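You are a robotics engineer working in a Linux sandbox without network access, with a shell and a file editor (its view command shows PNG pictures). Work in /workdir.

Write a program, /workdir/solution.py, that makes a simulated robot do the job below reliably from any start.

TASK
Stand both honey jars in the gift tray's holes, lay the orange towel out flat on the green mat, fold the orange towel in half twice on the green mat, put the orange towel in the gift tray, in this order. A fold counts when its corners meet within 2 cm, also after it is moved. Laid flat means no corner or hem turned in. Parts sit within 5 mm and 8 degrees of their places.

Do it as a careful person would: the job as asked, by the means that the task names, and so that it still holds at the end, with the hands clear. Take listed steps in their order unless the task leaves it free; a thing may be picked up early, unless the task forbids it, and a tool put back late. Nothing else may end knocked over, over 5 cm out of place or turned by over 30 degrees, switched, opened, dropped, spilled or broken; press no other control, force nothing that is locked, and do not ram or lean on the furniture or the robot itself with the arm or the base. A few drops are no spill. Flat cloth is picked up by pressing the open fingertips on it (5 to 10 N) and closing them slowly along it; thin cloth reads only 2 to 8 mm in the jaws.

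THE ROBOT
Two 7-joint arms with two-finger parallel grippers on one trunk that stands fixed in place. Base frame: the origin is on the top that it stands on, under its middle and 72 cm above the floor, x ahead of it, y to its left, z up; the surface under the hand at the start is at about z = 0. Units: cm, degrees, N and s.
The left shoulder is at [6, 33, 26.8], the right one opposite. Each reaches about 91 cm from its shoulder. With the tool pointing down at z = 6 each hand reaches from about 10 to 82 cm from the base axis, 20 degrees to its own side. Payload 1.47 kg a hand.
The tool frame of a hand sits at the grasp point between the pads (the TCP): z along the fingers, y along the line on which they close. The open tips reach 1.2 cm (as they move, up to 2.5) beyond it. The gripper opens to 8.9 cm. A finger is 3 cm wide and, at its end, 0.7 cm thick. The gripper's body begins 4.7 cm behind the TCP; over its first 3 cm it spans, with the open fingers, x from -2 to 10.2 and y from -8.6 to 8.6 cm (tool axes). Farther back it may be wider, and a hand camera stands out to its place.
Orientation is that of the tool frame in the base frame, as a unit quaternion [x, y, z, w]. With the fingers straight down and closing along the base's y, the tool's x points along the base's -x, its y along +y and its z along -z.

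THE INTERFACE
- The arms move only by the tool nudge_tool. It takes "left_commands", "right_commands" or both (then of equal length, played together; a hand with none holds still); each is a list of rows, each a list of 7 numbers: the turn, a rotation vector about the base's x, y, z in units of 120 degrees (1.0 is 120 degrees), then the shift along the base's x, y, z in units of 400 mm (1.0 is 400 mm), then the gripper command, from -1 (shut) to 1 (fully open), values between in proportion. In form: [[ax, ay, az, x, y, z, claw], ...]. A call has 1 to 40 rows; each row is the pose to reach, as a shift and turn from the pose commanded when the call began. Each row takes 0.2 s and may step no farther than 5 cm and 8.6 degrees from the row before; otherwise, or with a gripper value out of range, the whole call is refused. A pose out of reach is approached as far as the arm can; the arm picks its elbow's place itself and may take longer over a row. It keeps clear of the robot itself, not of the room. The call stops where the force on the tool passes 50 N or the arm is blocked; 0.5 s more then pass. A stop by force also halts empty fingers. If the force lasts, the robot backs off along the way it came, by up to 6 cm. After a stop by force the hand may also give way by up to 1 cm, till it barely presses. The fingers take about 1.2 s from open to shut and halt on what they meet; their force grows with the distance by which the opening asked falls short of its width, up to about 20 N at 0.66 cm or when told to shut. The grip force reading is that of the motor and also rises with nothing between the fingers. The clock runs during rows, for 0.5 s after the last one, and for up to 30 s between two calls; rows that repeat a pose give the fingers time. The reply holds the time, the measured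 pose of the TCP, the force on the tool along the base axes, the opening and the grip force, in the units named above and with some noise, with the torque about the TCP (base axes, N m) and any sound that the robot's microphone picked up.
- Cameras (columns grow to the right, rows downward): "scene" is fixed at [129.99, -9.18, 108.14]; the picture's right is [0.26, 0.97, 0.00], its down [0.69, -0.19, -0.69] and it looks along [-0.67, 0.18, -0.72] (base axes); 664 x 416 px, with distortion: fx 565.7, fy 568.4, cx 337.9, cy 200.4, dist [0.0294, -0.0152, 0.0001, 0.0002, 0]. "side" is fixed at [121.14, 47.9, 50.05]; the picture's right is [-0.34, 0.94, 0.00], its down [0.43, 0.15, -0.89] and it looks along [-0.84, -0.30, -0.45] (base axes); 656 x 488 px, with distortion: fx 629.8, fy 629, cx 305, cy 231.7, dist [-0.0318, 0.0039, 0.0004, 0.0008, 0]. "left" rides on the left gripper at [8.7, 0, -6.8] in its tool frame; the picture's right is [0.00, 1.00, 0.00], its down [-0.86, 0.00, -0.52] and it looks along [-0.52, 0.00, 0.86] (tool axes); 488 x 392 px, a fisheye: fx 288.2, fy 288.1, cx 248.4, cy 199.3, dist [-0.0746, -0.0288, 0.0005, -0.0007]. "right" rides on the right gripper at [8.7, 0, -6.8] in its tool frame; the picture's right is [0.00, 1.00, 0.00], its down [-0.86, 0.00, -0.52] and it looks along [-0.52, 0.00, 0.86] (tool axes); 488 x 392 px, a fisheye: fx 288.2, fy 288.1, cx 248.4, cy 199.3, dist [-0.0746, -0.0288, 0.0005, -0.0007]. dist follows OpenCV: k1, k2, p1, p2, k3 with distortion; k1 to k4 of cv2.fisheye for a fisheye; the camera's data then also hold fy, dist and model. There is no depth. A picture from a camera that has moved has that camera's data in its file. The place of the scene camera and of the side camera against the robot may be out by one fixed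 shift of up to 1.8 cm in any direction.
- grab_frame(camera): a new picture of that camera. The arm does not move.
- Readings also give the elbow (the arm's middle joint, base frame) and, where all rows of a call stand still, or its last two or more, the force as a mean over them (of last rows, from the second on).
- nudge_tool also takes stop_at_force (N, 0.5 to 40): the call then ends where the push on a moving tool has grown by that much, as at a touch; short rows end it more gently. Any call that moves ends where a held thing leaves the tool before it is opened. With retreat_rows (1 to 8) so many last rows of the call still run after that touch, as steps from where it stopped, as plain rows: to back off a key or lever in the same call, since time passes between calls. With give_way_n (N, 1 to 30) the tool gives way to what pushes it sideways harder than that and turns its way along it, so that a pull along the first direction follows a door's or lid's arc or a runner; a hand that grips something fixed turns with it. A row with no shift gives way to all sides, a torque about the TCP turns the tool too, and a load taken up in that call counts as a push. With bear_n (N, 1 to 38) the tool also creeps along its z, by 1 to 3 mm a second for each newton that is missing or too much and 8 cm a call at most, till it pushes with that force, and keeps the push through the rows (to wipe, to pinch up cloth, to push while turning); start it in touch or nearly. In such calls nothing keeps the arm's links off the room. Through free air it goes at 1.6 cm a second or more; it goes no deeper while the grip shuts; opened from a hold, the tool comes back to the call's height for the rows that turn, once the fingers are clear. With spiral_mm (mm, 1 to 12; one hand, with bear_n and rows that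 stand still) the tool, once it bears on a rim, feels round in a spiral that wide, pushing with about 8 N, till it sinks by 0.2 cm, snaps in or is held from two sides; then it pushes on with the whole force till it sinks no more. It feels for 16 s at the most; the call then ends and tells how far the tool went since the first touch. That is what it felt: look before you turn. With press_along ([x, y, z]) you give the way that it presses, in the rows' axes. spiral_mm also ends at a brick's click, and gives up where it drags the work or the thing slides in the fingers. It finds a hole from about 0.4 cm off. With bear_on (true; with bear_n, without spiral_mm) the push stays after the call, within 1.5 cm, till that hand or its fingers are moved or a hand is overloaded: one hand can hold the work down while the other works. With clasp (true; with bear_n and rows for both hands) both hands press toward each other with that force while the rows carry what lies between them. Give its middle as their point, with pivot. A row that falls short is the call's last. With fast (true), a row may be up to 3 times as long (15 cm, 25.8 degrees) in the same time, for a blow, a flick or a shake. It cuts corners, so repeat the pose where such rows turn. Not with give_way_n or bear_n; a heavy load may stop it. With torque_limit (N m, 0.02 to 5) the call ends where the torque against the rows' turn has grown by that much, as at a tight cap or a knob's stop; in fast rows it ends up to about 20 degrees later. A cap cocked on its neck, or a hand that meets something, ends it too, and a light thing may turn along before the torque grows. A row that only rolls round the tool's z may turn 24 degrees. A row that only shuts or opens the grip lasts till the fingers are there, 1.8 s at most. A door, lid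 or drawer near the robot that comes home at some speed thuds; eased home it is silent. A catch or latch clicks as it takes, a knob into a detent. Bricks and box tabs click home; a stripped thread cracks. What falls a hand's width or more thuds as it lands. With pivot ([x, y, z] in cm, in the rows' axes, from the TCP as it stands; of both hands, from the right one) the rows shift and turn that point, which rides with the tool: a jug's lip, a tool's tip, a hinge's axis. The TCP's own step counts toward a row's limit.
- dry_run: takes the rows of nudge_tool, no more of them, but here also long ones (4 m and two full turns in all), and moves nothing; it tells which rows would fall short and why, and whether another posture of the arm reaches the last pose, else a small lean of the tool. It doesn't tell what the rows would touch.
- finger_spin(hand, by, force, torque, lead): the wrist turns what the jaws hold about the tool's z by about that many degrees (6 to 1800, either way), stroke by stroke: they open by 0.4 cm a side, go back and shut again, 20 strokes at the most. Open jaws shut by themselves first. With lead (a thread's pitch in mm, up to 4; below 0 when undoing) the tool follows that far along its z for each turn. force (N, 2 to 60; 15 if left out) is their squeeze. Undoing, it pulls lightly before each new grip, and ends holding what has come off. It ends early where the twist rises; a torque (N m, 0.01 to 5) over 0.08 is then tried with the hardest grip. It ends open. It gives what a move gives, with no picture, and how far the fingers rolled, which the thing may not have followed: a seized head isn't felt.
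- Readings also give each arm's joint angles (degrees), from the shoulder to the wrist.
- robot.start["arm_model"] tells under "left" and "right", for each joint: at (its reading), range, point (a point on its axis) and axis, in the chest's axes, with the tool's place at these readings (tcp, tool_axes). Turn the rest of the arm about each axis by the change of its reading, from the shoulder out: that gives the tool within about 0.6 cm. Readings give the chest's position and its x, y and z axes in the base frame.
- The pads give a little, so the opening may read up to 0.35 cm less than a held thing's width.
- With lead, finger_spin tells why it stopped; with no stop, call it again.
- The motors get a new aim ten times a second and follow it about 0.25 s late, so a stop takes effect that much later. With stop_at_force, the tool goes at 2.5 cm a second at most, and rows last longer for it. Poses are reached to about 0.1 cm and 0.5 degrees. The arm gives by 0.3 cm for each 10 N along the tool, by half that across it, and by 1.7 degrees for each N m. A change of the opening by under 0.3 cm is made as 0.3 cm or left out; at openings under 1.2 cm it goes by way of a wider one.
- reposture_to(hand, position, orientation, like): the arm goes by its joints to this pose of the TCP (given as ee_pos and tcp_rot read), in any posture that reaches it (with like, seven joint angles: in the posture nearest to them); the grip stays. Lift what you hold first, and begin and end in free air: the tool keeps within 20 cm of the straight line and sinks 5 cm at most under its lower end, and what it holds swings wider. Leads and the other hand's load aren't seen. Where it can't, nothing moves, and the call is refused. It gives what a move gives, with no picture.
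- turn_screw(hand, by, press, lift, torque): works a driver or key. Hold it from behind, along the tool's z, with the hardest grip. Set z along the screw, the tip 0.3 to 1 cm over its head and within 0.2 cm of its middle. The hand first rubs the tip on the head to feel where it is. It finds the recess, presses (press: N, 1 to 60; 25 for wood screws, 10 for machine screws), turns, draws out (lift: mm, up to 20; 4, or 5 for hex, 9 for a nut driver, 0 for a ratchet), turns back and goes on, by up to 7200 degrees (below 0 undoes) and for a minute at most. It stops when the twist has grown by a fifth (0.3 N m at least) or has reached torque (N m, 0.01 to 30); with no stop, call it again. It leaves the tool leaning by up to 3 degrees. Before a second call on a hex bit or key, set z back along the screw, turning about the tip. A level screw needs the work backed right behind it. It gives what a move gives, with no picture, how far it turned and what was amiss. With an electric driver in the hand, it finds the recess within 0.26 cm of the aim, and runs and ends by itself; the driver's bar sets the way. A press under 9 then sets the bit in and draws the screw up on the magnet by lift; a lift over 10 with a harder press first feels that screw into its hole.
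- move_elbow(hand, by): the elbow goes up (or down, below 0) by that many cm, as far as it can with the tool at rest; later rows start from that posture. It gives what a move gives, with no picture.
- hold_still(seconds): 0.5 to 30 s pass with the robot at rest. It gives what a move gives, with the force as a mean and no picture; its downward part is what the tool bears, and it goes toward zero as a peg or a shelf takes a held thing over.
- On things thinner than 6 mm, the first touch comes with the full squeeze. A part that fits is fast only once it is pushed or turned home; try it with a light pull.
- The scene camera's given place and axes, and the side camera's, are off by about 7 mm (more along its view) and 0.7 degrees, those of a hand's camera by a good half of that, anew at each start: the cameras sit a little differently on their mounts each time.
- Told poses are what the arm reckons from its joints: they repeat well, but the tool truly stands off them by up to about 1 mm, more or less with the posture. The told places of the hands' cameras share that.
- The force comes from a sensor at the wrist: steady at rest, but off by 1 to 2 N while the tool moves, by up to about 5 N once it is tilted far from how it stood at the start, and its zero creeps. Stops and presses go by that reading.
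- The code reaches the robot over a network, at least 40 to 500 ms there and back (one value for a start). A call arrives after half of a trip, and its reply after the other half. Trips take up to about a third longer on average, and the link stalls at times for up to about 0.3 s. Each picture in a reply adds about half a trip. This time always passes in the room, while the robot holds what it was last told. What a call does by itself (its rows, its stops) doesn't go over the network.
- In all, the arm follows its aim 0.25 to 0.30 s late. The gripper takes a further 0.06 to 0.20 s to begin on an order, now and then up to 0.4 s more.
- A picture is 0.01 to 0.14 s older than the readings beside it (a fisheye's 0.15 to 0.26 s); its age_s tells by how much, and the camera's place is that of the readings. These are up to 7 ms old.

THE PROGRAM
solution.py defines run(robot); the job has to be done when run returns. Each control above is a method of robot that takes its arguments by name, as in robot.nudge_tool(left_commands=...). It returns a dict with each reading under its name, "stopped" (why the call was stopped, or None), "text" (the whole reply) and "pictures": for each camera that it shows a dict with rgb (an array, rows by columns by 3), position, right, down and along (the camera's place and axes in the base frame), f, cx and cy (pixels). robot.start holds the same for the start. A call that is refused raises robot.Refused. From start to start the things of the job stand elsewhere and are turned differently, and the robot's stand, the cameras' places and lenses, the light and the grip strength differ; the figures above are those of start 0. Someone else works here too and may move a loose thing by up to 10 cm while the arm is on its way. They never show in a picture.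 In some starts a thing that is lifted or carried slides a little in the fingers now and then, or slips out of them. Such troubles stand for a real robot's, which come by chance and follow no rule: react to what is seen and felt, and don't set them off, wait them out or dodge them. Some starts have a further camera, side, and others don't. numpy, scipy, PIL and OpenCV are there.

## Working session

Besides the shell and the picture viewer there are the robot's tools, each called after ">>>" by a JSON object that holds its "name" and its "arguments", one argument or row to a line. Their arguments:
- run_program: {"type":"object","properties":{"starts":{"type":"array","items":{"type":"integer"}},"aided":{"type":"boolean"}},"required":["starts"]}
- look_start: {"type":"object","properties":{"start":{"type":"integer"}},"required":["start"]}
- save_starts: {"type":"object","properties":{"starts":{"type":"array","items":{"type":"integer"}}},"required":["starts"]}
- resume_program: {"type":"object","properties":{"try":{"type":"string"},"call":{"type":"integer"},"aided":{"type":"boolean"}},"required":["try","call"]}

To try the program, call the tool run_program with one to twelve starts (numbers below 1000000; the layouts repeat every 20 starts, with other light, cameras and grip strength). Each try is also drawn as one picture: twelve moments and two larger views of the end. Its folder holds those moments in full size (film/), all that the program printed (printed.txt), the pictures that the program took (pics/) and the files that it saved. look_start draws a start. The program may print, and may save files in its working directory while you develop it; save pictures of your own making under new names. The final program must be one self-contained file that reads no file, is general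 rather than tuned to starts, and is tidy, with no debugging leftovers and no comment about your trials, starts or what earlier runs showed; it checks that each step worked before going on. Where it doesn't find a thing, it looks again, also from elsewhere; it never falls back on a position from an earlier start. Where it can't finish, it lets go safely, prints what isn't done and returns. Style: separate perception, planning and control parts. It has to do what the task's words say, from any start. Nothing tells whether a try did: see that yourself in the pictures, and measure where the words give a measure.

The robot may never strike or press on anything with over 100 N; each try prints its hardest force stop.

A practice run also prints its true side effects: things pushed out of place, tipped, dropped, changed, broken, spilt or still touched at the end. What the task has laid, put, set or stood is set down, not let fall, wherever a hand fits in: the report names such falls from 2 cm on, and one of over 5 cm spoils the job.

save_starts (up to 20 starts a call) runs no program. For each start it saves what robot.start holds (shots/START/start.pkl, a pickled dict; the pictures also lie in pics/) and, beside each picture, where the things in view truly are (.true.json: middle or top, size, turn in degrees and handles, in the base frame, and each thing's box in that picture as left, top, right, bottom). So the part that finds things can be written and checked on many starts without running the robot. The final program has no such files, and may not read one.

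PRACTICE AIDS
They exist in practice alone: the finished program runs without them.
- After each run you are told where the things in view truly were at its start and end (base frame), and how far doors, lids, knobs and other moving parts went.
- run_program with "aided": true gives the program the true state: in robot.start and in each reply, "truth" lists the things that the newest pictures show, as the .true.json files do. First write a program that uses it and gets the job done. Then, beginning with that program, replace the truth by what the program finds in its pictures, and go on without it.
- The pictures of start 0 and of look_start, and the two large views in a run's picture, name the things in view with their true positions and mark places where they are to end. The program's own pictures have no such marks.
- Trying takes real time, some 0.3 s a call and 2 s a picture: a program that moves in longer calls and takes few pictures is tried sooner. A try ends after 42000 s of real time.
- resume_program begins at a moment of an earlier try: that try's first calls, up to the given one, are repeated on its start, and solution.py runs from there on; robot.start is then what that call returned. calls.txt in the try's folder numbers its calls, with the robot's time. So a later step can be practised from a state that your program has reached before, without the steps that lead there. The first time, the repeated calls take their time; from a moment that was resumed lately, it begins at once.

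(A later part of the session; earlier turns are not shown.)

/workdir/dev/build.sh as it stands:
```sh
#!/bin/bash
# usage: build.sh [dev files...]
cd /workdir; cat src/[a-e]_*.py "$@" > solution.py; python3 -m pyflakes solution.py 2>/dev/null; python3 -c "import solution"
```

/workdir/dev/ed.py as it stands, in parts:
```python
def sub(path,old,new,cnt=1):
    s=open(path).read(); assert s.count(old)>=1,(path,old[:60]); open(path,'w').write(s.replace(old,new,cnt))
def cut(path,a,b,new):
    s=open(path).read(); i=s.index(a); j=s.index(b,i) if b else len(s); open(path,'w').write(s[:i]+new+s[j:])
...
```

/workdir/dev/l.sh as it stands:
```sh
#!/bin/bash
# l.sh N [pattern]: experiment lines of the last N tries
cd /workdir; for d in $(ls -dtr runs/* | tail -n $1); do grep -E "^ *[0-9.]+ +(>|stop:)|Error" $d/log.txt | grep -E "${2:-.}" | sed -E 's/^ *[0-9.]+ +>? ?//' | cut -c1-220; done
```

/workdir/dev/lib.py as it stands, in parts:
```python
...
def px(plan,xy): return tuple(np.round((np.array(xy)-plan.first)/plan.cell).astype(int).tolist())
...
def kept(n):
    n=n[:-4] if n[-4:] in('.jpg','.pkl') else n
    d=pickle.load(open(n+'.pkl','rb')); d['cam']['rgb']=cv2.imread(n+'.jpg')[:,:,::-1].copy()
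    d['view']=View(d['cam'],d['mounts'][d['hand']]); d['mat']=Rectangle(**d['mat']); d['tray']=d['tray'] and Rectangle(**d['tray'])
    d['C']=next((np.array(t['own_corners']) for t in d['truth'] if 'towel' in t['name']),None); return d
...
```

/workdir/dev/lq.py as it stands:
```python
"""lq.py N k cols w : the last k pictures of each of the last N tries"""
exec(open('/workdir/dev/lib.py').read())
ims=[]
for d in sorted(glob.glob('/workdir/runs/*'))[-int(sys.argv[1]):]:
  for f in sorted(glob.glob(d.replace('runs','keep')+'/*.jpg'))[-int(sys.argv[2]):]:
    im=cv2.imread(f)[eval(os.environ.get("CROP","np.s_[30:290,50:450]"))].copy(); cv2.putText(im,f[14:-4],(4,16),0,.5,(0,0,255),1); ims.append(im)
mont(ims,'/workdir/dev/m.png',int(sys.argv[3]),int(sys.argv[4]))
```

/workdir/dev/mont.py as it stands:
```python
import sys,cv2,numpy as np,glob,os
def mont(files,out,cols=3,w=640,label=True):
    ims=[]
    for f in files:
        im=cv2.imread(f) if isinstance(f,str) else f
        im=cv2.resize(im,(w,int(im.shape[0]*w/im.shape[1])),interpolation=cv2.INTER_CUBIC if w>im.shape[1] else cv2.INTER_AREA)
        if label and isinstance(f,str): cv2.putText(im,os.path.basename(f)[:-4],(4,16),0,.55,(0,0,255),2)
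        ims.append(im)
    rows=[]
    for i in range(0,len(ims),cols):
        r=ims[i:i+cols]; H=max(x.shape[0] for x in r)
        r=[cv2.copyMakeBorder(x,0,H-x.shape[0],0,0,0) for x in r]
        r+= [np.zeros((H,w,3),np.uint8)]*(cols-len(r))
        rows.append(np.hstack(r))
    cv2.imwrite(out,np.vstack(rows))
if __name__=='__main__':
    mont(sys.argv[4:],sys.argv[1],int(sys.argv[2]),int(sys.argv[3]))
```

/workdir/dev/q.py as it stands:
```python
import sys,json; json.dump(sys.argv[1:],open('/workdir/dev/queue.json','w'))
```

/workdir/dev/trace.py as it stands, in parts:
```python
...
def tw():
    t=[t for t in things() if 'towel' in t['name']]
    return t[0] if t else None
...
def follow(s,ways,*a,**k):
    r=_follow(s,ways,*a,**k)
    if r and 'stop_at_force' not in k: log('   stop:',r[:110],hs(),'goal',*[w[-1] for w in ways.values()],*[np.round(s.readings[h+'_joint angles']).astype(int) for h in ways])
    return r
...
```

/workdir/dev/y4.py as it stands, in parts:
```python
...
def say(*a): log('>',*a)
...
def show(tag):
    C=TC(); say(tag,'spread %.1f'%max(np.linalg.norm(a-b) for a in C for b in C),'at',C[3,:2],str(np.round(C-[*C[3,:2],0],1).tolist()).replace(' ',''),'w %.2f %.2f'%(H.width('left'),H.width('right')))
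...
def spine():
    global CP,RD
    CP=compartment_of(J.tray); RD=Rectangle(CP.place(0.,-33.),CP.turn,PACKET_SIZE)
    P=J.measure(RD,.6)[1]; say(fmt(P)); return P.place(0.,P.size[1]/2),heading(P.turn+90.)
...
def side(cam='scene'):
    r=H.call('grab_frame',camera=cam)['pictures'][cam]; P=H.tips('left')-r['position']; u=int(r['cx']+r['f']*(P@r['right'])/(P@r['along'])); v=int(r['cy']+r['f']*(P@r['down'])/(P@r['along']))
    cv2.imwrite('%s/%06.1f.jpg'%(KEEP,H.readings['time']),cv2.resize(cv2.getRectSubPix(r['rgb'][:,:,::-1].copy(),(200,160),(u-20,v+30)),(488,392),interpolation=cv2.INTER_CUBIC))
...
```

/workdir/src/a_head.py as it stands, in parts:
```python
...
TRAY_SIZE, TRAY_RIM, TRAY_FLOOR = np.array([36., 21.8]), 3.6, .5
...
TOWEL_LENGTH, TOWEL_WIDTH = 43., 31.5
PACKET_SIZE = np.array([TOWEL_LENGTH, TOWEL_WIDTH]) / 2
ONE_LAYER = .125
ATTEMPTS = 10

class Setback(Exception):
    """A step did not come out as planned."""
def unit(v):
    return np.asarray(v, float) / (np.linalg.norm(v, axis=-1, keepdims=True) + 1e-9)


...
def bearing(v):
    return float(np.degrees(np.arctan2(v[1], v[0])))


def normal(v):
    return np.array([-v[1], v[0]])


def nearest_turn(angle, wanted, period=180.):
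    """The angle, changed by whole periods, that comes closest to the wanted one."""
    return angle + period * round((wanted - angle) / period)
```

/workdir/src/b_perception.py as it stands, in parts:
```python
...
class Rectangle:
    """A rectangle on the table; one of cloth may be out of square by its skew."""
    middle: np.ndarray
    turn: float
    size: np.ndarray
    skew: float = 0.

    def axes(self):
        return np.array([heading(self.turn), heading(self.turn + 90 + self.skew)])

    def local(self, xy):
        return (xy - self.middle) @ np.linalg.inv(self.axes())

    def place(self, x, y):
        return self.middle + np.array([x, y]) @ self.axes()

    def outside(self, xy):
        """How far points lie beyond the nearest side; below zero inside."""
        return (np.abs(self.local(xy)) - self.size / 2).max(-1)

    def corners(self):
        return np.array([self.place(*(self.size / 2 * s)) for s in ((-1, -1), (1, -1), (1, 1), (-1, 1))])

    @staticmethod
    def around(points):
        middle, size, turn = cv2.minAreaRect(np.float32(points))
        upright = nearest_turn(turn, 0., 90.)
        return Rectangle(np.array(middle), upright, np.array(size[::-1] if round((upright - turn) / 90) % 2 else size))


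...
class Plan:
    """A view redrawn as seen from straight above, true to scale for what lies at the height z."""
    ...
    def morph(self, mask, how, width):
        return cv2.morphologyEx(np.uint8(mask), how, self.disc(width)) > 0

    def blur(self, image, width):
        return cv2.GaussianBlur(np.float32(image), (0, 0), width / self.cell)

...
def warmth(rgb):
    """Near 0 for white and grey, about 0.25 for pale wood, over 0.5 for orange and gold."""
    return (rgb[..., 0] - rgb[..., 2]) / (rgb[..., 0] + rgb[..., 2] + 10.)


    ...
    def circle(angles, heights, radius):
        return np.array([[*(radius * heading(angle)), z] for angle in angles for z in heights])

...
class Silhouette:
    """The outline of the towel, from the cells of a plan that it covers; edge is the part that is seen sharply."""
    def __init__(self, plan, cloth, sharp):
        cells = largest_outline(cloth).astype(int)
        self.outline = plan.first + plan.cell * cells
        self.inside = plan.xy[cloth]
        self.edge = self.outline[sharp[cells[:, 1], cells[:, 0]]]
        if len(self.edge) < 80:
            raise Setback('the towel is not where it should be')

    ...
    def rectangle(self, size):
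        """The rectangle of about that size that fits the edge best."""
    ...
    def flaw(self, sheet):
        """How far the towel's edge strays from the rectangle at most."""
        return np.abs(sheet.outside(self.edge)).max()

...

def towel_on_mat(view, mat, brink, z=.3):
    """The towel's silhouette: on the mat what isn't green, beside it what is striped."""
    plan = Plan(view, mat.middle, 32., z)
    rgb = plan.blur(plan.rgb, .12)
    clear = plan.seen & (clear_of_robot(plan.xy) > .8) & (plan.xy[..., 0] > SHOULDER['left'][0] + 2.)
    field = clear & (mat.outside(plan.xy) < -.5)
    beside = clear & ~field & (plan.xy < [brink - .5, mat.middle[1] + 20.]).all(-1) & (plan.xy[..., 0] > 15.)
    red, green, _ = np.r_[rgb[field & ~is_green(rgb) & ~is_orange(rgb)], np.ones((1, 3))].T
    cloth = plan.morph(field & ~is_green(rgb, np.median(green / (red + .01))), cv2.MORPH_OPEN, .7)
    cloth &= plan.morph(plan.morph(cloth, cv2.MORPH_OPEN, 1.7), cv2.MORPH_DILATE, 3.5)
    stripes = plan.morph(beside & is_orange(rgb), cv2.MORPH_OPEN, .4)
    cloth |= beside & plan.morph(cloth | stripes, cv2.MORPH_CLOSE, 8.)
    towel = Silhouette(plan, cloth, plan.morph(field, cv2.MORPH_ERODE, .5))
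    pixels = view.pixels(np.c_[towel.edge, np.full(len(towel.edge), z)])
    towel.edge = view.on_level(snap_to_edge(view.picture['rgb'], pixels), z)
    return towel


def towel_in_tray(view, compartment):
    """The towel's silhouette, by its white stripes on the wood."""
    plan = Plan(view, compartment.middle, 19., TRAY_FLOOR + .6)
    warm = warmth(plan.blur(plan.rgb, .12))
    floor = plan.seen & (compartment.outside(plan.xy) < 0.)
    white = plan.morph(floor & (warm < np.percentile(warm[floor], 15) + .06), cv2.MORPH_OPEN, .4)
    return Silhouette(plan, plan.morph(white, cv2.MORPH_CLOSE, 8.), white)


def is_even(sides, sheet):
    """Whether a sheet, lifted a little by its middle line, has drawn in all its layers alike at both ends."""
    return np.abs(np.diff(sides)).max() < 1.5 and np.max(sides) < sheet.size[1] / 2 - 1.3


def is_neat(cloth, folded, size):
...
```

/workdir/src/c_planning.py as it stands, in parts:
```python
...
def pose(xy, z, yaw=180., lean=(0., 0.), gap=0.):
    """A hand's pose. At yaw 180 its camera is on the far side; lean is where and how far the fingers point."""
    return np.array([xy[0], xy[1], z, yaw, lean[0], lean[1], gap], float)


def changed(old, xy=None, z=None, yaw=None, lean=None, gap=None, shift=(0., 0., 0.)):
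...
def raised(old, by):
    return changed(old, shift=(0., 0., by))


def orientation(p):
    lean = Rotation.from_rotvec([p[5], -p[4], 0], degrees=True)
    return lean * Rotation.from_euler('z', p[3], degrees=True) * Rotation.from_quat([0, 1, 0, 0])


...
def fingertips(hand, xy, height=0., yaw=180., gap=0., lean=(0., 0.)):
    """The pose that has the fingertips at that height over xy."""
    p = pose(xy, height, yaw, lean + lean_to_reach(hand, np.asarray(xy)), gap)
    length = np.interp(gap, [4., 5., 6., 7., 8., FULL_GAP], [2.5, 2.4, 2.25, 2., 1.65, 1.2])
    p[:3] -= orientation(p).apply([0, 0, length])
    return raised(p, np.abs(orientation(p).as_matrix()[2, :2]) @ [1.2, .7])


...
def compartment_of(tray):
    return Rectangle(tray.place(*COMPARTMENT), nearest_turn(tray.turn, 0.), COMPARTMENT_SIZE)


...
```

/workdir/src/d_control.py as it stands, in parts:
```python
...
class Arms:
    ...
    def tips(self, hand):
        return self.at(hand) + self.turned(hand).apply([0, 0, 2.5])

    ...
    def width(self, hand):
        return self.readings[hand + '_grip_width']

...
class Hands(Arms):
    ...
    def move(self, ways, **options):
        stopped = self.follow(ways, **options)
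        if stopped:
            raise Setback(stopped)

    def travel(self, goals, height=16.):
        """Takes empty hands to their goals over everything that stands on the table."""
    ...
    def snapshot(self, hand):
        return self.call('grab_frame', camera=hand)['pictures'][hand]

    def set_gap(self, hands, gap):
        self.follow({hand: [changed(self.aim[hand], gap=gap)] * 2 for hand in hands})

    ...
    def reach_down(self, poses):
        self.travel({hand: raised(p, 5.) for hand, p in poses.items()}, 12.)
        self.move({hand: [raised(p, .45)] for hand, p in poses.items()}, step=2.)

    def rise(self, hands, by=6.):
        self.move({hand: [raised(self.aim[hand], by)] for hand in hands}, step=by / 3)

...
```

View /workdir/dev/m.png

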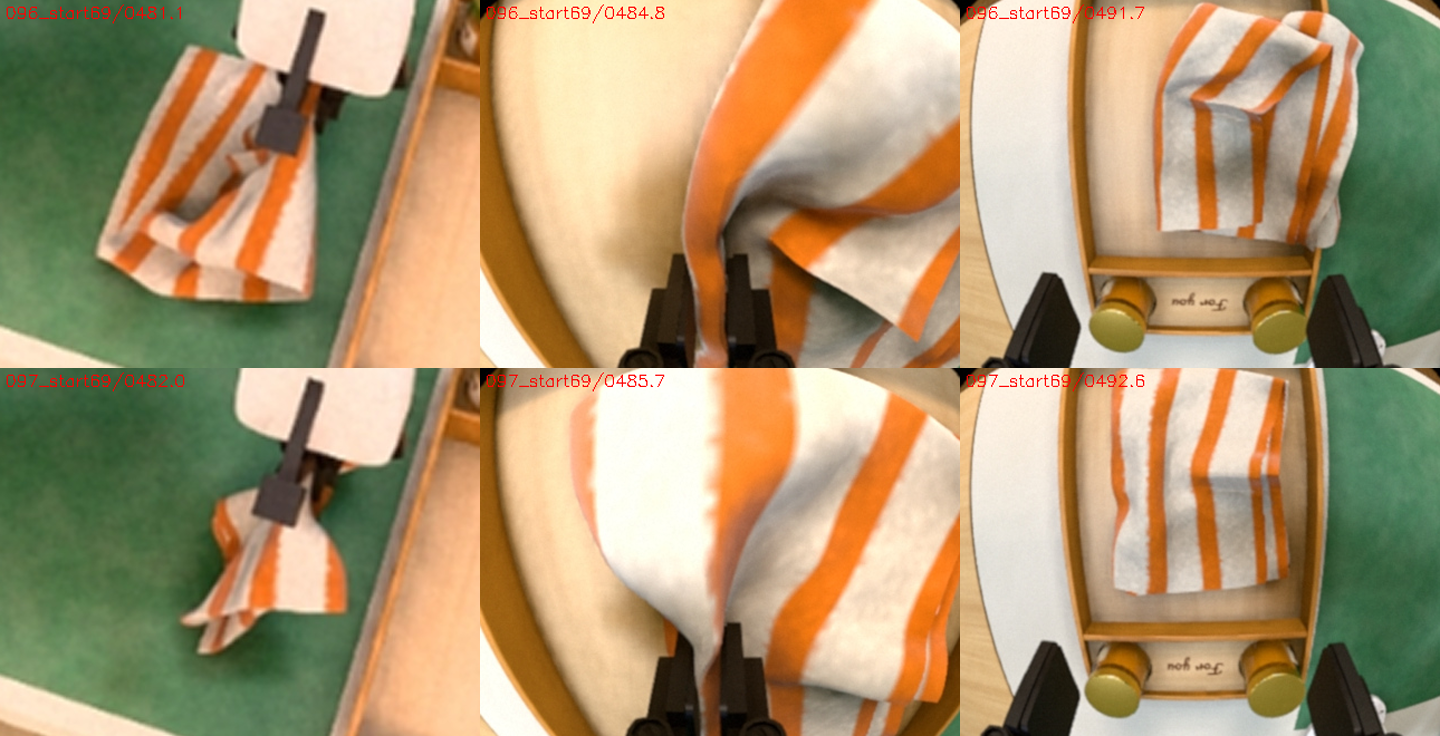

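```bash
cd /workdir
cat >> dev/y4.py <<'EOF'
def posed(tips,R,yaw,gap):
    f=R.apply([0,0,1]); lean=unit(f[:2])*np.degrees(np.arccos(np.clip(-f[2],-1,1)))
    up=Rotation.from_rotvec([-lean[1],lean[0],0],degrees=True)*R; c=tips-2.5*f
    return pose(c,c[2],nearest_turn(bearing(up.apply([-1,0,0])),yaw,360.),lean,gap)
def hand_over(g0=6.8,end=1.,lift=8.5,pitch=25.,depth=3.2,below=4.2,force=6.,slope=15.,stop=0):
    S,o=spine(); e=-normal(o); r,l='right','left'
    H.travel({l:pose(S+14*o,20.,bearing(o),-30*o,6.)})
    H.reach_down({r:fingertips(r,S-1.3*o+(10.75-end-g0/2)*e,.3,bearing(o),g0,lean=15.*o)})
    H.follow({r:[changed(H.aim[r],gap=g) for g in np.linspace(g0,1.8,9)]},bear_n=force,press_along=[0,0,-1])
    H.follow({r:[changed(raised(H.aim[r],.1),gap=0.)]*2}); show('shut')
    top=fingertips(r,H.tips(r)[:2],lift,bearing(o),0.,lean=(15.+pitch)*o); H.move({r:[top]},step=2.); show('lifted')
    R=orientation(changed(top,lean=pitch*o)); R=Rotation.from_rotvec(R.apply([1,0,0])*-slope,degrees=True)*R
    down,inward=R.apply([0,0,1]),R.apply([1,0,0]); say(down,inward)
    Q=H.tips(r)+below*down+(depth-1.3)*inward; RL=R*Rotation.from_euler('y',90,degrees=True)
    P=lambda d,g: posed(Q-d*inward,RL,bearing(o),g)
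    H.move({l:[raised(P(8,6.),3.),P(6,6.)]}); H.snapshot(l)
    H.move({l:[P(0,6.)]},step=1.5); side('side')
    H.move({l:[P(0,3.),P(0,1.5),P(0,0.),P(0,0.)]}); show('clamped'); H.snapshot(l)
    if stop: return
    H.move({r:[changed(top,shift=(*(2.*e),-1.))]}); H.set_gap([r],4.)
    H.move({r:[changed(H.aim[r],shift=(*(2.*e-4.*o),5.)),changed(H.aim[r],shift=(*(4.*e-20.*o),12.))]}); show('released'); side('side')
    flat=fingertips(l,Q[:2]+2.*e+3.*o,5.,bearing(o)+90.,0.,lean=-40.*o); H.move({l:[flat]},step=2.); show('flat'); side('side')
EOF
dev/build.sh dev/trace.py dev/y4.py; python3 dev/q.py "restore('073_start69');hand_over();finish()"
```

```text
(no output)
```

>>> {"name": "resume_program", "arguments": {
  "try": "084_start69",
  "call": 193,
  "aided": true
}}

```text
start 69: the program ran to its end; ended at 515 s after 26 calls; force stops 0; side effects: none; picture: runs/098_start69/film.png
truly, at the start (base frame, cm): little honey jar middle [31.9, 21.9, 3.8], turned 71.0 degrees; little honey jar middle [35.3, 31.6, 3.8], turned 54.0 degrees; orange towel middle [39.5, -17.0, 2.1], its own corners [[28.7, -26.2, 0.6], [30.3, -17.8, 0.1], [51.4, -11.7, 0.7], [35.2, -21.2, 5.6]], 20% lying open; green mat top [30.0, 15.5, 0.0], turned 90.0 degrees; gift tray top [37.5, 53.0, 0.5], turned 90.0 degrees; gift tray middle [34.0, 53.0, 1.8], turned 90.0 degrees
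truly, at the end (base frame, cm): little honey jar middle [19.8, 60.0, 4.3], turned 158.0 degrees; little honey jar middle [19.8, 46.0, 4.3], turned 8.0 degrees; orange towel middle [37.7, 54.0, 1.2], its own corners [[27.7, 46.9, 0.6], [27.8, 48.9, 1.5], [27.3, 47.0, 1.9], [27.3, 46.6, 0.8]], 23% lying open; green mat top [30.0, 15.5, 0.0], turned 90.0 degrees; gift tray top [37.5, 53.0, 0.5], turned 90.0 degrees; gift tray middle [34.0, 53.0, 1.8], turned 90.0 degrees
```

```bash
cd /workdir && dev/l.sh 1; CROP="np.s_[10:380,30:460]" python3 dev/lq.py 1 6 3 480
```

```text
R([35.4 19.5] 6.6 [22.  16.2] -0.7)
shut spread 1.6 at [27. 13.] [[0.4,0.5,0.1],[-0.5,1.4,0.9],[-0.3,0.0,0.9],[0.0,0.0,0.4]] w 5.98 0.79
lifted spread 1.5 at [28.9 16.4] [[0.4,0.4,0.1],[-0.4,1.4,0.9],[-0.3,0.0,0.9],[0.0,0.0,0.4]] w 5.98 0.76
[-0.3  0.4 -0.9] [ 0.1 -0.9 -0.4]
clamped spread 1.6 at [29.2 18.1] [[0.6,0.2,0.1],[0.0,1.5,0.9],[-0.2,0.1,1.1],[0.0,0.0,0.3]] w 0.36 0.76
released spread 1.6 at [29.4 18.3] [[0.6,0.2,0.1],[-0.1,1.4,0.9],[-0.2,0.0,1.0],[0.0,0.0,0.3]] w 0.36 3.96
flat spread 2.2 at [31.4 19.8] [[0.5,0.3,0.1],[0.5,2.0,1.0],[0.0,0.1,1.3],[0.0,0.0,0.3]] w 0.36 3.96
in spread 2.5 at [27.3 46.7] [[0.4,0.2,0.6],[0.5,2.4,1.5],[0.0,0.3,1.9],[0.0,0.0,0.8]] w 0.36 3.96
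free spread 2.5 at [27.3 46.6] [[0.4,0.3,0.6],[0.5,2.3,1.5],[0.0,0.4,1.9],[0.0,0.0,0.8]] w 2.95 3.96
```

View /workdir/dev/m.png

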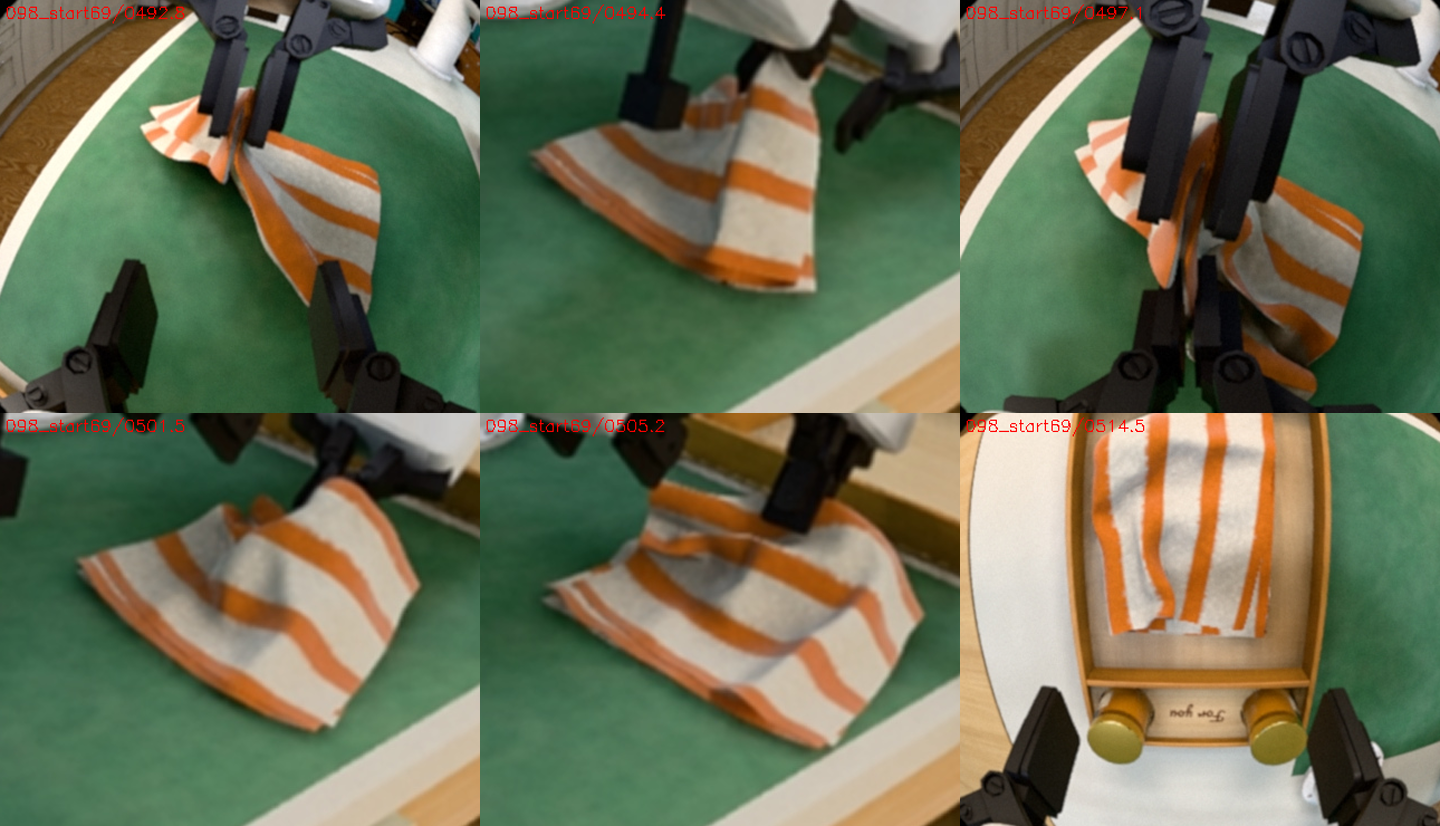

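```bash
cd /workdir
cat >> dev/y4.py <<'EOF'
def po(hand,S,o,x0,g0,g1,force,yaw,z=.5):
    H.reach_down({hand:fingertips(hand,S-(x0+g0/2)*o,z,yaw,g0)}); p=H.aim[hand]
    H.follow({hand:[p]*3+[changed(p,gap=g,shift=(*(-o*(g-g0)/2),0)) for g in np.linspace(g0,g1,int((g1-g0)*2)+1)]},bear_n=force,press_along=[0,0,-1])
    H.rise([hand],4.); show('po top %.1f'%tw()['top_z'])
EOF
dev/build.sh dev/trace.py dev/y4.py; python3 dev/q.py "restore('073_start69');P=J.measure(P2(),.6)[1];S=P.place(-P.size[0]/2,2-P.size[1]/2);o=heading(P.turn+180);po('right',S,o,6.,3.,8.,7.,90.);endview();ready();hand_over();finish();S=CP.place(-8.5,8.);o=CP.axes()[1];po('left',S,o,1.4,3.,7.8,7.,180.,1.);po('left',S,o,6.,3.,8.,7.,180.,1.);J.look('left',watching(CP.middle,29.))"
```

```text
(no output)
```

>>> {"name": "resume_program", "arguments": {
  "try": "084_start69",
  "call": 187,
  "aided": true
}}

```text
start 69: the program ran to its end; ended at 554 s after 50 calls; force stops 0; side effects: none; picture: runs/099_start69/film.png
truly, at the start (base frame, cm): little honey jar middle [31.9, 21.9, 3.8], turned 71.0 degrees; little honey jar middle [35.3, 31.6, 3.8], turned 54.0 degrees; orange towel middle [39.5, -17.0, 2.1], its own corners [[28.7, -26.2, 0.6], [30.3, -17.8, 0.1], [51.4, -11.7, 0.7], [35.2, -21.2, 5.6]], 20% lying open; green mat top [30.0, 15.5, 0.0], turned 90.0 degrees; gift tray top [37.5, 53.0, 0.5], turned 90.0 degrees; gift tray middle [34.0, 53.0, 1.8], turned 90.0 degrees
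truly, at the end (base frame, cm): little honey jar middle [19.8, 60.0, 4.3], turned 158.0 degrees; little honey jar middle [19.8, 46.0, 4.3], turned 8.0 degrees; orange towel middle [37.1, 54.7, 0.9], its own corners [[26.8, 48.2, 0.6], [26.4, 48.2, 1.4], [26.2, 47.7, 1.3], [26.4, 47.8, 0.9]], 26% lying open; green mat top [30.0, 15.5, 0.0], turned 90.0 degrees; gift tray top [37.5, 53.0, 0.5], turned 90.0 degrees; gift tray middle [34.0, 53.0, 1.8], turned 90.0 degrees
```

```bash
cd /workdir && dev/l.sh 1; python3 - <<'EOF'
exec(open('/workdir/dev/lib.py').read())
F=sorted(glob.glob('/workdir/keep/099_start69/*.jpg')); print(len(F))
mont([cv2.imread(F[i]) for i in (0,1,2,-3,-2,-1)],'/workdir/dev/m.png',3,480)
EOF
```

```text
po top 1.8 spread 1.5 at [49.2 -8.2] [[-0.4,0.4,0.1],[-1.2,-0.6,0.8],[0.1,-0.3,0.8],[0.0,0.0,0.4]] w 8.89 7.99
turned spread 1.5 at [26.3 10.4] [[0.4,0.5,0.1],[-0.7,1.2,0.9],[-0.3,-0.1,0.9],[0.0,0.0,0.4]] w 7.81 8.89
R([35.5 19.5] 6.4 [22.1 16.2] -0.8)
shut spread 1.5 at [27.4 12.9] [[0.5,0.4,0.1],[-0.5,1.3,0.8],[-0.3,-0.1,0.9],[0.0,0.0,0.4]] w 5.98 0.76
lifted spread 1.4 at [29.3 16.6] [[0.5,0.4,0.1],[-0.4,1.2,0.8],[-0.3,-0.1,0.9],[0.0,0.0,0.4]] w 5.98 0.76
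[-0.3  0.4 -0.9] [ 0.1 -0.9 -0.4]
clamped spread 1.6 at [29.5 18.2] [[0.6,0.3,0.1],[-0.3,1.4,0.8],[-0.3,0.0,0.9],[0.0,0.0,0.4]] w 0.43 0.76
released spread 1.5 at [29.7 18.4] [[0.6,0.3,0.1],[-0.3,1.3,0.8],[-0.3,0.0,0.9],[0.0,0.0,0.4]] w 0.40 3.96
flat spread 1.5 at [30.7 21.7] [[0.5,0.3,0.1],[-0.2,1.3,0.9],[-0.3,0.0,0.9],[0.0,0.0,0.4]] w 0.40 3.96
in spread 1.2 at [26.3 47.9] [[0.5,0.3,0.6],[0.1,0.8,1.6],[0.0,-0.1,1.5],[0.0,0.0,0.9]] w 0.40 3.96
free spread 1.2 at [26.3 47.9] [[0.5,0.3,0.6],[0.1,0.8,1.6],[0.0,-0.1,1.5],[0.0,0.0,0.8]] w 2.99 3.96
po top 2.2 spread 1.1 at [26.3 47.9] [[0.5,0.3,0.6],[0.1,0.4,1.6],[0.0,-0.2,1.4],[0.0,0.0,0.9]] w 7.78 3.96
po top 2.1 spread 1.0 at [26.4 47.8] [[0.4,0.4,0.6],[0.0,0.4,1.4],[-0.2,-0.1,1.3],[0.0,0.0,0.9]] w 8.03 3.96
11
```

View /workdir/dev/m.png

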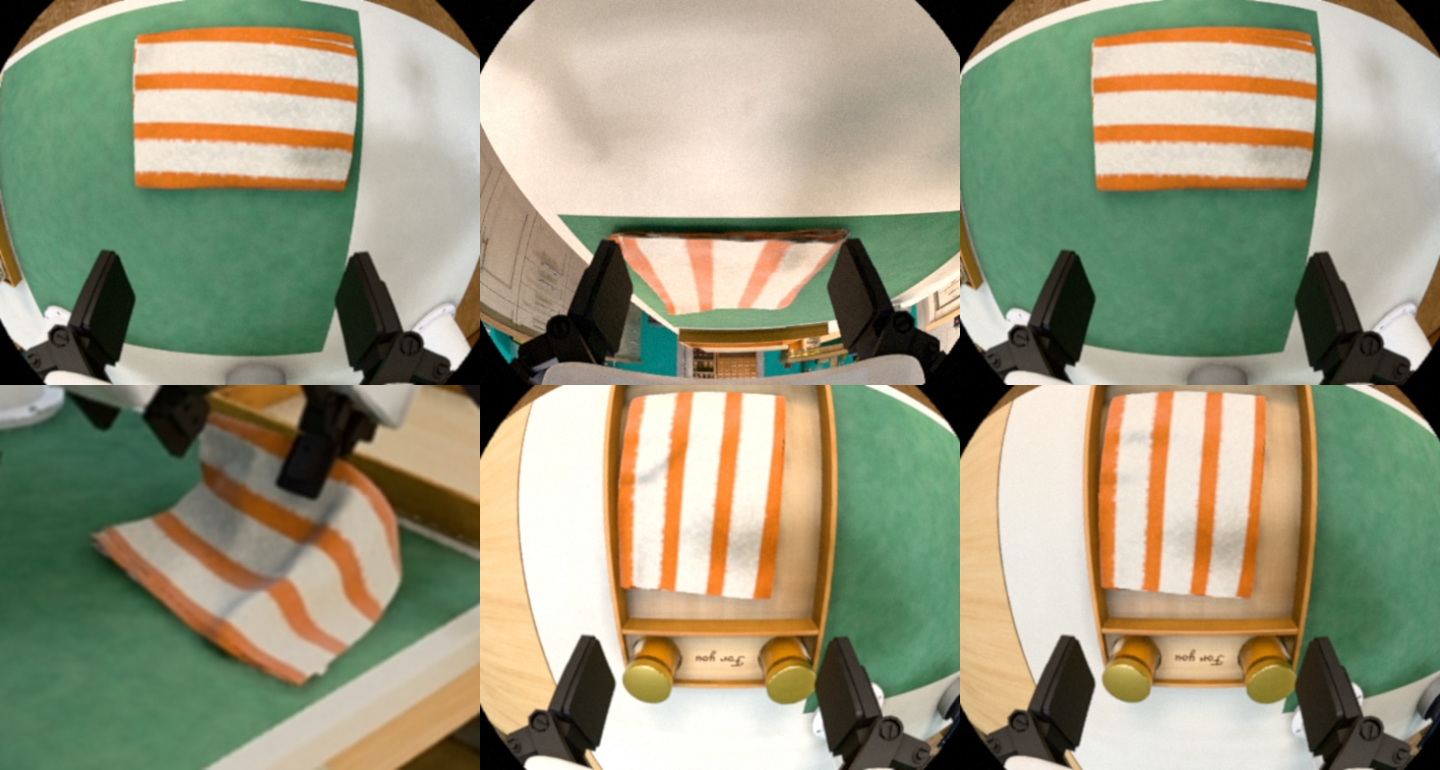

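```bash
cd /workdir && cat dev/ed.py dev/lib.py dev/s.py dev/pv.py
```

```text
def sub(path,old,new,cnt=1):
    s=open(path).read(); assert s.count(old)>=1,(path,old[:60]); open(path,'w').write(s.replace(old,new,cnt))
def cut(path,a,b,new):
    s=open(path).read(); i=s.index(a); j=s.index(b,i) if b else len(s); open(path,'w').write(s[:i]+new+s[j:])
A,B,C,D,E='src/a_head.py','src/b_perception.py','src/c_planning.py','src/d_control.py','src/e_job.py'
import glob,json,sys,os,time
for f in ('a_head','b_perception','c_planning','d_control'):
    if os.path.exists(f'/workdir/src/{f}.py'): exec(open(f'/workdir/src/{f}.py').read())
sys.path.insert(0,'/workdir/dev')
from mont import mont
def load(path):
    d=json.load(open(path[:-4]+'.json')); d['rgb']=cv2.imread(path)[:,:,::-1].copy(); return d
def truth(s):
    T=[]
    for f in glob.glob(f'/workdir/shots/{s%20}/pics/*.true.json'): T+=json.load(open(f))['things']
    g=lambda n,k:[np.array(x) for x in {tuple(t[k][:2]) for t in T if n in t['name'] and k in t}]
    return dict(mat=g('mat','top')[0],jars=g('jar','centre'),tray=g('tray','centre')[0],heap=g('towel','centre')[0])
def show(plan): 
    im=np.uint8(np.clip(plan.rgb,0,255))[:,:,::-1].copy(); im[~plan.seen]//=3; return im
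def px(plan,xy): return tuple(np.round((np.array(xy)-plan.first)/plan.cell).astype(int).tolist())
np.set_printoptions(precision=2,suppress=True,linewidth=200)

import pickle
def kept(n):
    n=n[:-4] if n[-4:] in('.jpg','.pkl') else n
    d=pickle.load(open(n+'.pkl','rb')); d['cam']['rgb']=cv2.imread(n+'.jpg')[:,:,::-1].copy()
    d['view']=View(d['cam'],d['mounts'][d['hand']]); d['mat']=Rectangle(**d['mat']); d['tray']=d['tray'] and Rectangle(**d['tray'])
    d['C']=next((np.array(t['own_corners']) for t in d['truth'] if 'towel' in t['name']),None); return d
def kept_at(run,s,t): return kept(max(f for f in glob.glob(f'/workdir/keep/{run}_start{s}/*.jpg') if float(os.path.basename(f)[:-4])<=t+.6))
"""compact digest of the logs of a run: s.py 031 [start...]"""
import re,sys,glob,json,numpy as np
fs=sorted(glob.glob(f'/workdir/runs/{sys.argv[1]}_start*/log.txt'),key=lambda f:int(f.split('start')[-1].split('/')[0]))
for f in fs:
    s=f.split('start')[-1].split('/')[0]
    if sys.argv[2:] and s not in sys.argv[2:]: continue
    out=[]; R=[json.loads(l) for l in open(f.replace('log.txt','data.jsonl'))]; rects=iter([r for r in R if r['tag']=='rect'])
    for l in open(f):
        w=l.split()
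        if len(w)<2: continue
        m=re.search(r'C(\[\[.*?\]\]) o([\d.]+) top([-\d.]+)',l); C=np.array(json.loads(m.group(1))) if m else None
        H={h:(np.array(json.loads(p)),float(x)) for h,p,x in re.findall(r'([lr])(\[[-\d.,]+\]) w(-?[\d.]+)',l)}
        k=w[1]; at='@'+w[0].split('.')[0]
        if k=='note': out.append(' '.join(w[2:]).replace('|','\n   '))
        if k=='tip' and C is not None:
            tip=np.array(re.findall(r'-?\d+\.?\d*',l.split('tip')[1])[:2],float); t='t%.0f'%np.linalg.norm(C[:,:2]-tip,axis=1).min()
            if not out or not re.fullmatch(r't\d+',out[-1]): out.append(t)
        if k in('gather','scoop'): out.append(('w' if k=='gather' else 'scoop')+'/'.join('%d'%(100*h[1]+.5) for h in H.values() if h[0][2]<7.5 and h[1]<3))
        if k=='stretch': out.append('S%.0f'%float(w[2]))
        if k=='sides': out.append('<'+','.join(re.findall(r'-?\d+\.?\d*',l.split('sides')[1]))+'>')
        if k=='lift_middle' and w[2]!='True': out.append('UNEVEN'+at)
        if k=='rectangle':
            r=next(rects); t=''
            if r['C']:
                c=np.array(r['C']); d=lambda i,j:np.linalg.norm(c[i]-c[j]); a=np.prod(r['size'])
                t=' o%.2f'%r['open'] if a>1000 else ' F1=%.1f,%.1f'%(d(1,2),d(0,3)) if a>500 else ' F2=%.1f'%max(d(i,j) for i in range(4) for j in range(4))
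            out.append('[%.1fx%.1f f%.1f%s%s]'%(*r['R'][3:5],r['flaw'],t,at))
        if k=='!!': out.append('!!'+w[2]+':'+' '.join(l.split(w[2],1)[1].split(' l[')[0].split(';')[0].split()[-4:])+at)
        if k=='stop:' and 'left the tool' not in l: out.append('stop('+' '.join(l.split(' l[')[0].split(';')[0].split()[-3:])+')'+at)
        if k in('trail','smooth_corner','keep_towel_in'): out.append({'trail':'tr','smooth_corner':'iron','keep_towel_in':'keep'}[k])
        if k=='reposture' and float(w[0])>20: out.append('R'+w[2][0])
        if k in('spread','pack','right_jar'): out.append(k.upper())
        if k=='END': out.append('END'+at+('' if C is None else ' %.1f z%.0f'%(max(np.linalg.norm(a-b) for a in C for b in C),C[:,2].min())))
        if 'Error' in l or 'Setback:' in l: out.append(l.strip()[:150])
    print(s+':',*out)
"""pv.py RUN cols w reach start:time[:x:y | :corner] ... : plan views (x right, y down) of the picture taken last before that time; reach 0 = raw"""
exec(open('/workdir/dev/lib.py').read())
ims=[]; reach=float(sys.argv[4])
for a in sys.argv[5:]:
    s,t,*xy=a.split(':'); run=sys.argv[1]
    if '_' in s: run,s=s.split('_')
    d=kept_at(run,s,float(t)); v=d['view']; C=d['C']
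    if reach:
        c=np.array(xy,float) if len(xy)==2 else C[int(xy[0]),:2] if xy else v.origin[:2]
        p=Plan(v,c,reach,.3,reach/200); im=show(p)
        for i,q in enumerate([] if C is None else C): cv2.circle(im,px(p,q[:2]),3,(255,0,0),-1)
    else: im=v.picture['rgb'][:,:,::-1].copy()
    cv2.putText(im,f'{s}:{t}',(4,20),0,.7,(0,0,255),2); ims.append(im)
mont(ims,'/workdir/dev/m.png',int(sys.argv[2]),int(sys.argv[3]))
```

```bash
cd /workdir && cat > /tmp/e.py <<'EOF'
exec(open('dev/ed.py').read())
sub(A,"PACKET_SIZE = np.array([TOWEL_LENGTH, TOWEL_WIDTH]) / 2\n","PACKET_SIZE = np.array([TOWEL_LENGTH, TOWEL_WIDTH]) / 2\nSTRIPE_PITCH = 4.85\n")
sub(B,'''    @staticmethod
    def around(points):''','''    def crosswise(self):
        """The same rectangle with its own x where its y was."""
        return Rectangle(self.middle, self.turn + 90. + self.skew, self.size[::-1], -self.skew)

    @staticmethod
    def around(points):''')
sub(B,'''        self.inside = plan.xy[cloth]
''','''        self.inside, self.warmth = plan.xy[cloth], warmth(plan.rgb[cloth])
''')
sub(B,'''

def towel_on_mat(''','''
    def stripe_phase(self, xy, inward):
        """Where the top layer's stripes lie, going inward from that point of a long hem, as a complex number."""
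        depth, along = ((self.inside - xy) @ np.c_[inward, normal(inward)]).T
        window = (np.abs(depth - STRIPE_PITCH) < STRIPE_PITCH / 2) & (np.abs(along) < 1.2)
        if not window.any():
            raise Setback('the towel is out of shape')
        return (self.warmth[window] - self.warmth[window].mean()) @ np.exp(2j * np.pi * depth[window] / STRIPE_PITCH)

    def shortfall(self, packet, end, hem_phase):
        """How far a packet's top or bottom layer ends short of its open side, at its end -1 or 1.

        The top layer shows it by its stripes. The bottom one is as long as what the top one leaves of the width.
        """
        sides = self.sides(packet, end)
        phase = self.stripe_phase(packet.place(end * (packet.size[0] / 2 - 2.), -sides[0]), packet.axes()[1])
        top = np.angle(phase / hem_phase * np.exp(-1j)) + 1.
        top *= STRIPE_PITCH / (2 * np.pi)
        return top, 2 * sides.sum() - top - TOWEL_WIDTH


def towel_on_mat(''')
cut(B,'def towel_in_tray','def is_even','''def towel_in_tray(view, compartment):
    """The towel's silhouette: what is paler or warmer than the tray's wooden floor."""
    plan = Plan(view, compartment.middle, 19., TRAY_FLOOR + .6)
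    warm = warmth(plan.blur(plan.rgb, .12))
    floor = plan.seen & (compartment.outside(plan.xy) < -.2)
    white, orange = np.percentile(warm[floor], [15, 94])
    share = (warm - white) / max(orange - white, .2)
    wood = np.median(np.r_[share[floor & (np.abs(share - .5) < .3)], .5])
    cloth = plan.morph(floor & (share < wood / 2), cv2.MORPH_OPEN, .6)
    cloth |= floor & plan.morph(cloth, cv2.MORPH_DILATE, 7.) & ((share < wood / 2) | (share > (1 + wood) / 2))
    return Silhouette(plan, plan.morph(plan.morph(cloth, cv2.MORPH_CLOSE, .7), cv2.MORPH_OPEN, .9), floor)


''')
EOF
python3 /tmp/e.py; cat > dev/t12.py <<'EOF'
exec(open('/workdir/dev/lib.py').read())
def flatphase(run,s):
    R=[json.loads(l) for l in open(f'/workdir/runs/{run}_start{s}/data.jsonl')]; out=[]; ph=None
    for r in R:
        if r['tag']!='rect': continue
        a=np.prod(r['size']); d=kept(r['pic'])
        if a>1000 and r['flaw']<1.6:
            c=towel_on_mat(d['view'],d['mat'],d['brink']); S=c.rectangle(np.array(r['size']))
            P=[[c.stripe_phase(S.place(e*S.size[0]/2,y),-e*S.axes()[0]) for y in (-15,0,10)] for e in (-1,1)]; ph=sum(P[0]); print(s,'flat',np.angle(P).ravel()*STRIPE_PITCH/2/np.pi,S.size,'%.1f'%S.skew)
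        if a<500: pk(d,ph)
    return ph
def pk(d,ph,tray=0,cw=1):
    if tray: CP=compartment_of(d['tray']); c=towel_in_tray(d['view'],CP); P=c.rectangle(PACKET_SIZE)
    else: c=towel_on_mat(d['view'],d['mat'],d['brink'],.6); P=c.rectangle(PACKET_SIZE[::-1]).crosswise() if cw else c.rectangle(PACKET_SIZE)
    print('  pk',P.size,'f%.1f'%c.flaw(P),np.array([c.shortfall(P,e,ph) for e in (-1,1)]).ravel(),'true',(P.local(d['C'][:,:2])+P.size/2).T[::-1].ravel(),d['C'][:,2]); return c,P
if __name__=='__main__':
    for s in (61,71,73,69): ph=flatphase('073',s)
    F=sorted(glob.glob('/workdir/keep/099_start69/*.jpg')); pk(kept(F[0]),ph); pk(kept(F[2]),ph); pk(kept(F[3]),ph,cw=0); ims=[]
    for r in ('092','093','097','098','099'):
        d=kept(sorted(glob.glob(f'/workdir/keep/{r}_start69/*.jpg'))[-1]); c,P=pk(d,ph,1); p=Plan(d['view'],P.middle,16,1.1,.08); im=show(p)
        for q in c.edge: cv2.circle(im,px(p,q),1,(255,0,0),-1)
        ims.append(im)
    mont(ims,'/workdir/dev/m.png',3,400)
EOF
python3 dev/t12.py
```

```text
61 flat [ 0.26  0.1   0.23 -2.41 -2.1  -2.36] [22.43 42.95] -2.5
61 flat [-0.    0.39  0.3   1.97  1.92  1.85] [31.82 43.47] -1.2
61 flat [0.05 0.36 0.33 1.94 1.87 1.86] [31.77 43.45] -1.5
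  pk [22.37 16.33] f0.6 [ 1.93 -0.26  0.31  1.1 ] true [0.68 2.28 0.48 0.19 0.99 0.25 0.89 1.2 ] [0.1 0.9 1.1 0.2]
  pk [16.38 22.34] f0.4 [ 0.82 13.31 -0.84 14.07] true [21.33 22.05 21.54 21.05  0.4   2.04  0.31 -0.02] [0.1 1.  1.2 0.2]
  pk [16.31 22.41] f0.6 [ 0.69 13.74 -0.71 13.88] true [21.56 22.18 21.68 21.29  0.49  2.13  0.3   0.07] [0.1 1.  1.1 0.2]Traceback (most recent call last):
  File "/workdir/dev/t12.py", line 17, in <module>
    for s in (61,71,73,69): ph=flatphase('073',s)
                               ~~~~~~~~~^^^^^^^^^
  File "/workdir/dev/t12.py", line 10, in flatphase
    if a<500: pk(d,ph)
              ~~^^^^^^
  File "/workdir/dev/t12.py", line 14, in pk
    else: c=towel_on_mat(d['view'],d['mat'],d['brink'],.6); P=c.rectangle(PACKET_SIZE[::-1]).crosswise() if cw else c.rectangle(PACKET_SIZE)
            ~~~~~~~~~~~~^^^^^^^^^^^^^^^^^^^^^^^^^^^^^^^^^^
  File "<string>", line 424, in towel_on_mat
  File "<string>", line 360, in __init__
Setback: the towel is not where it should be
```

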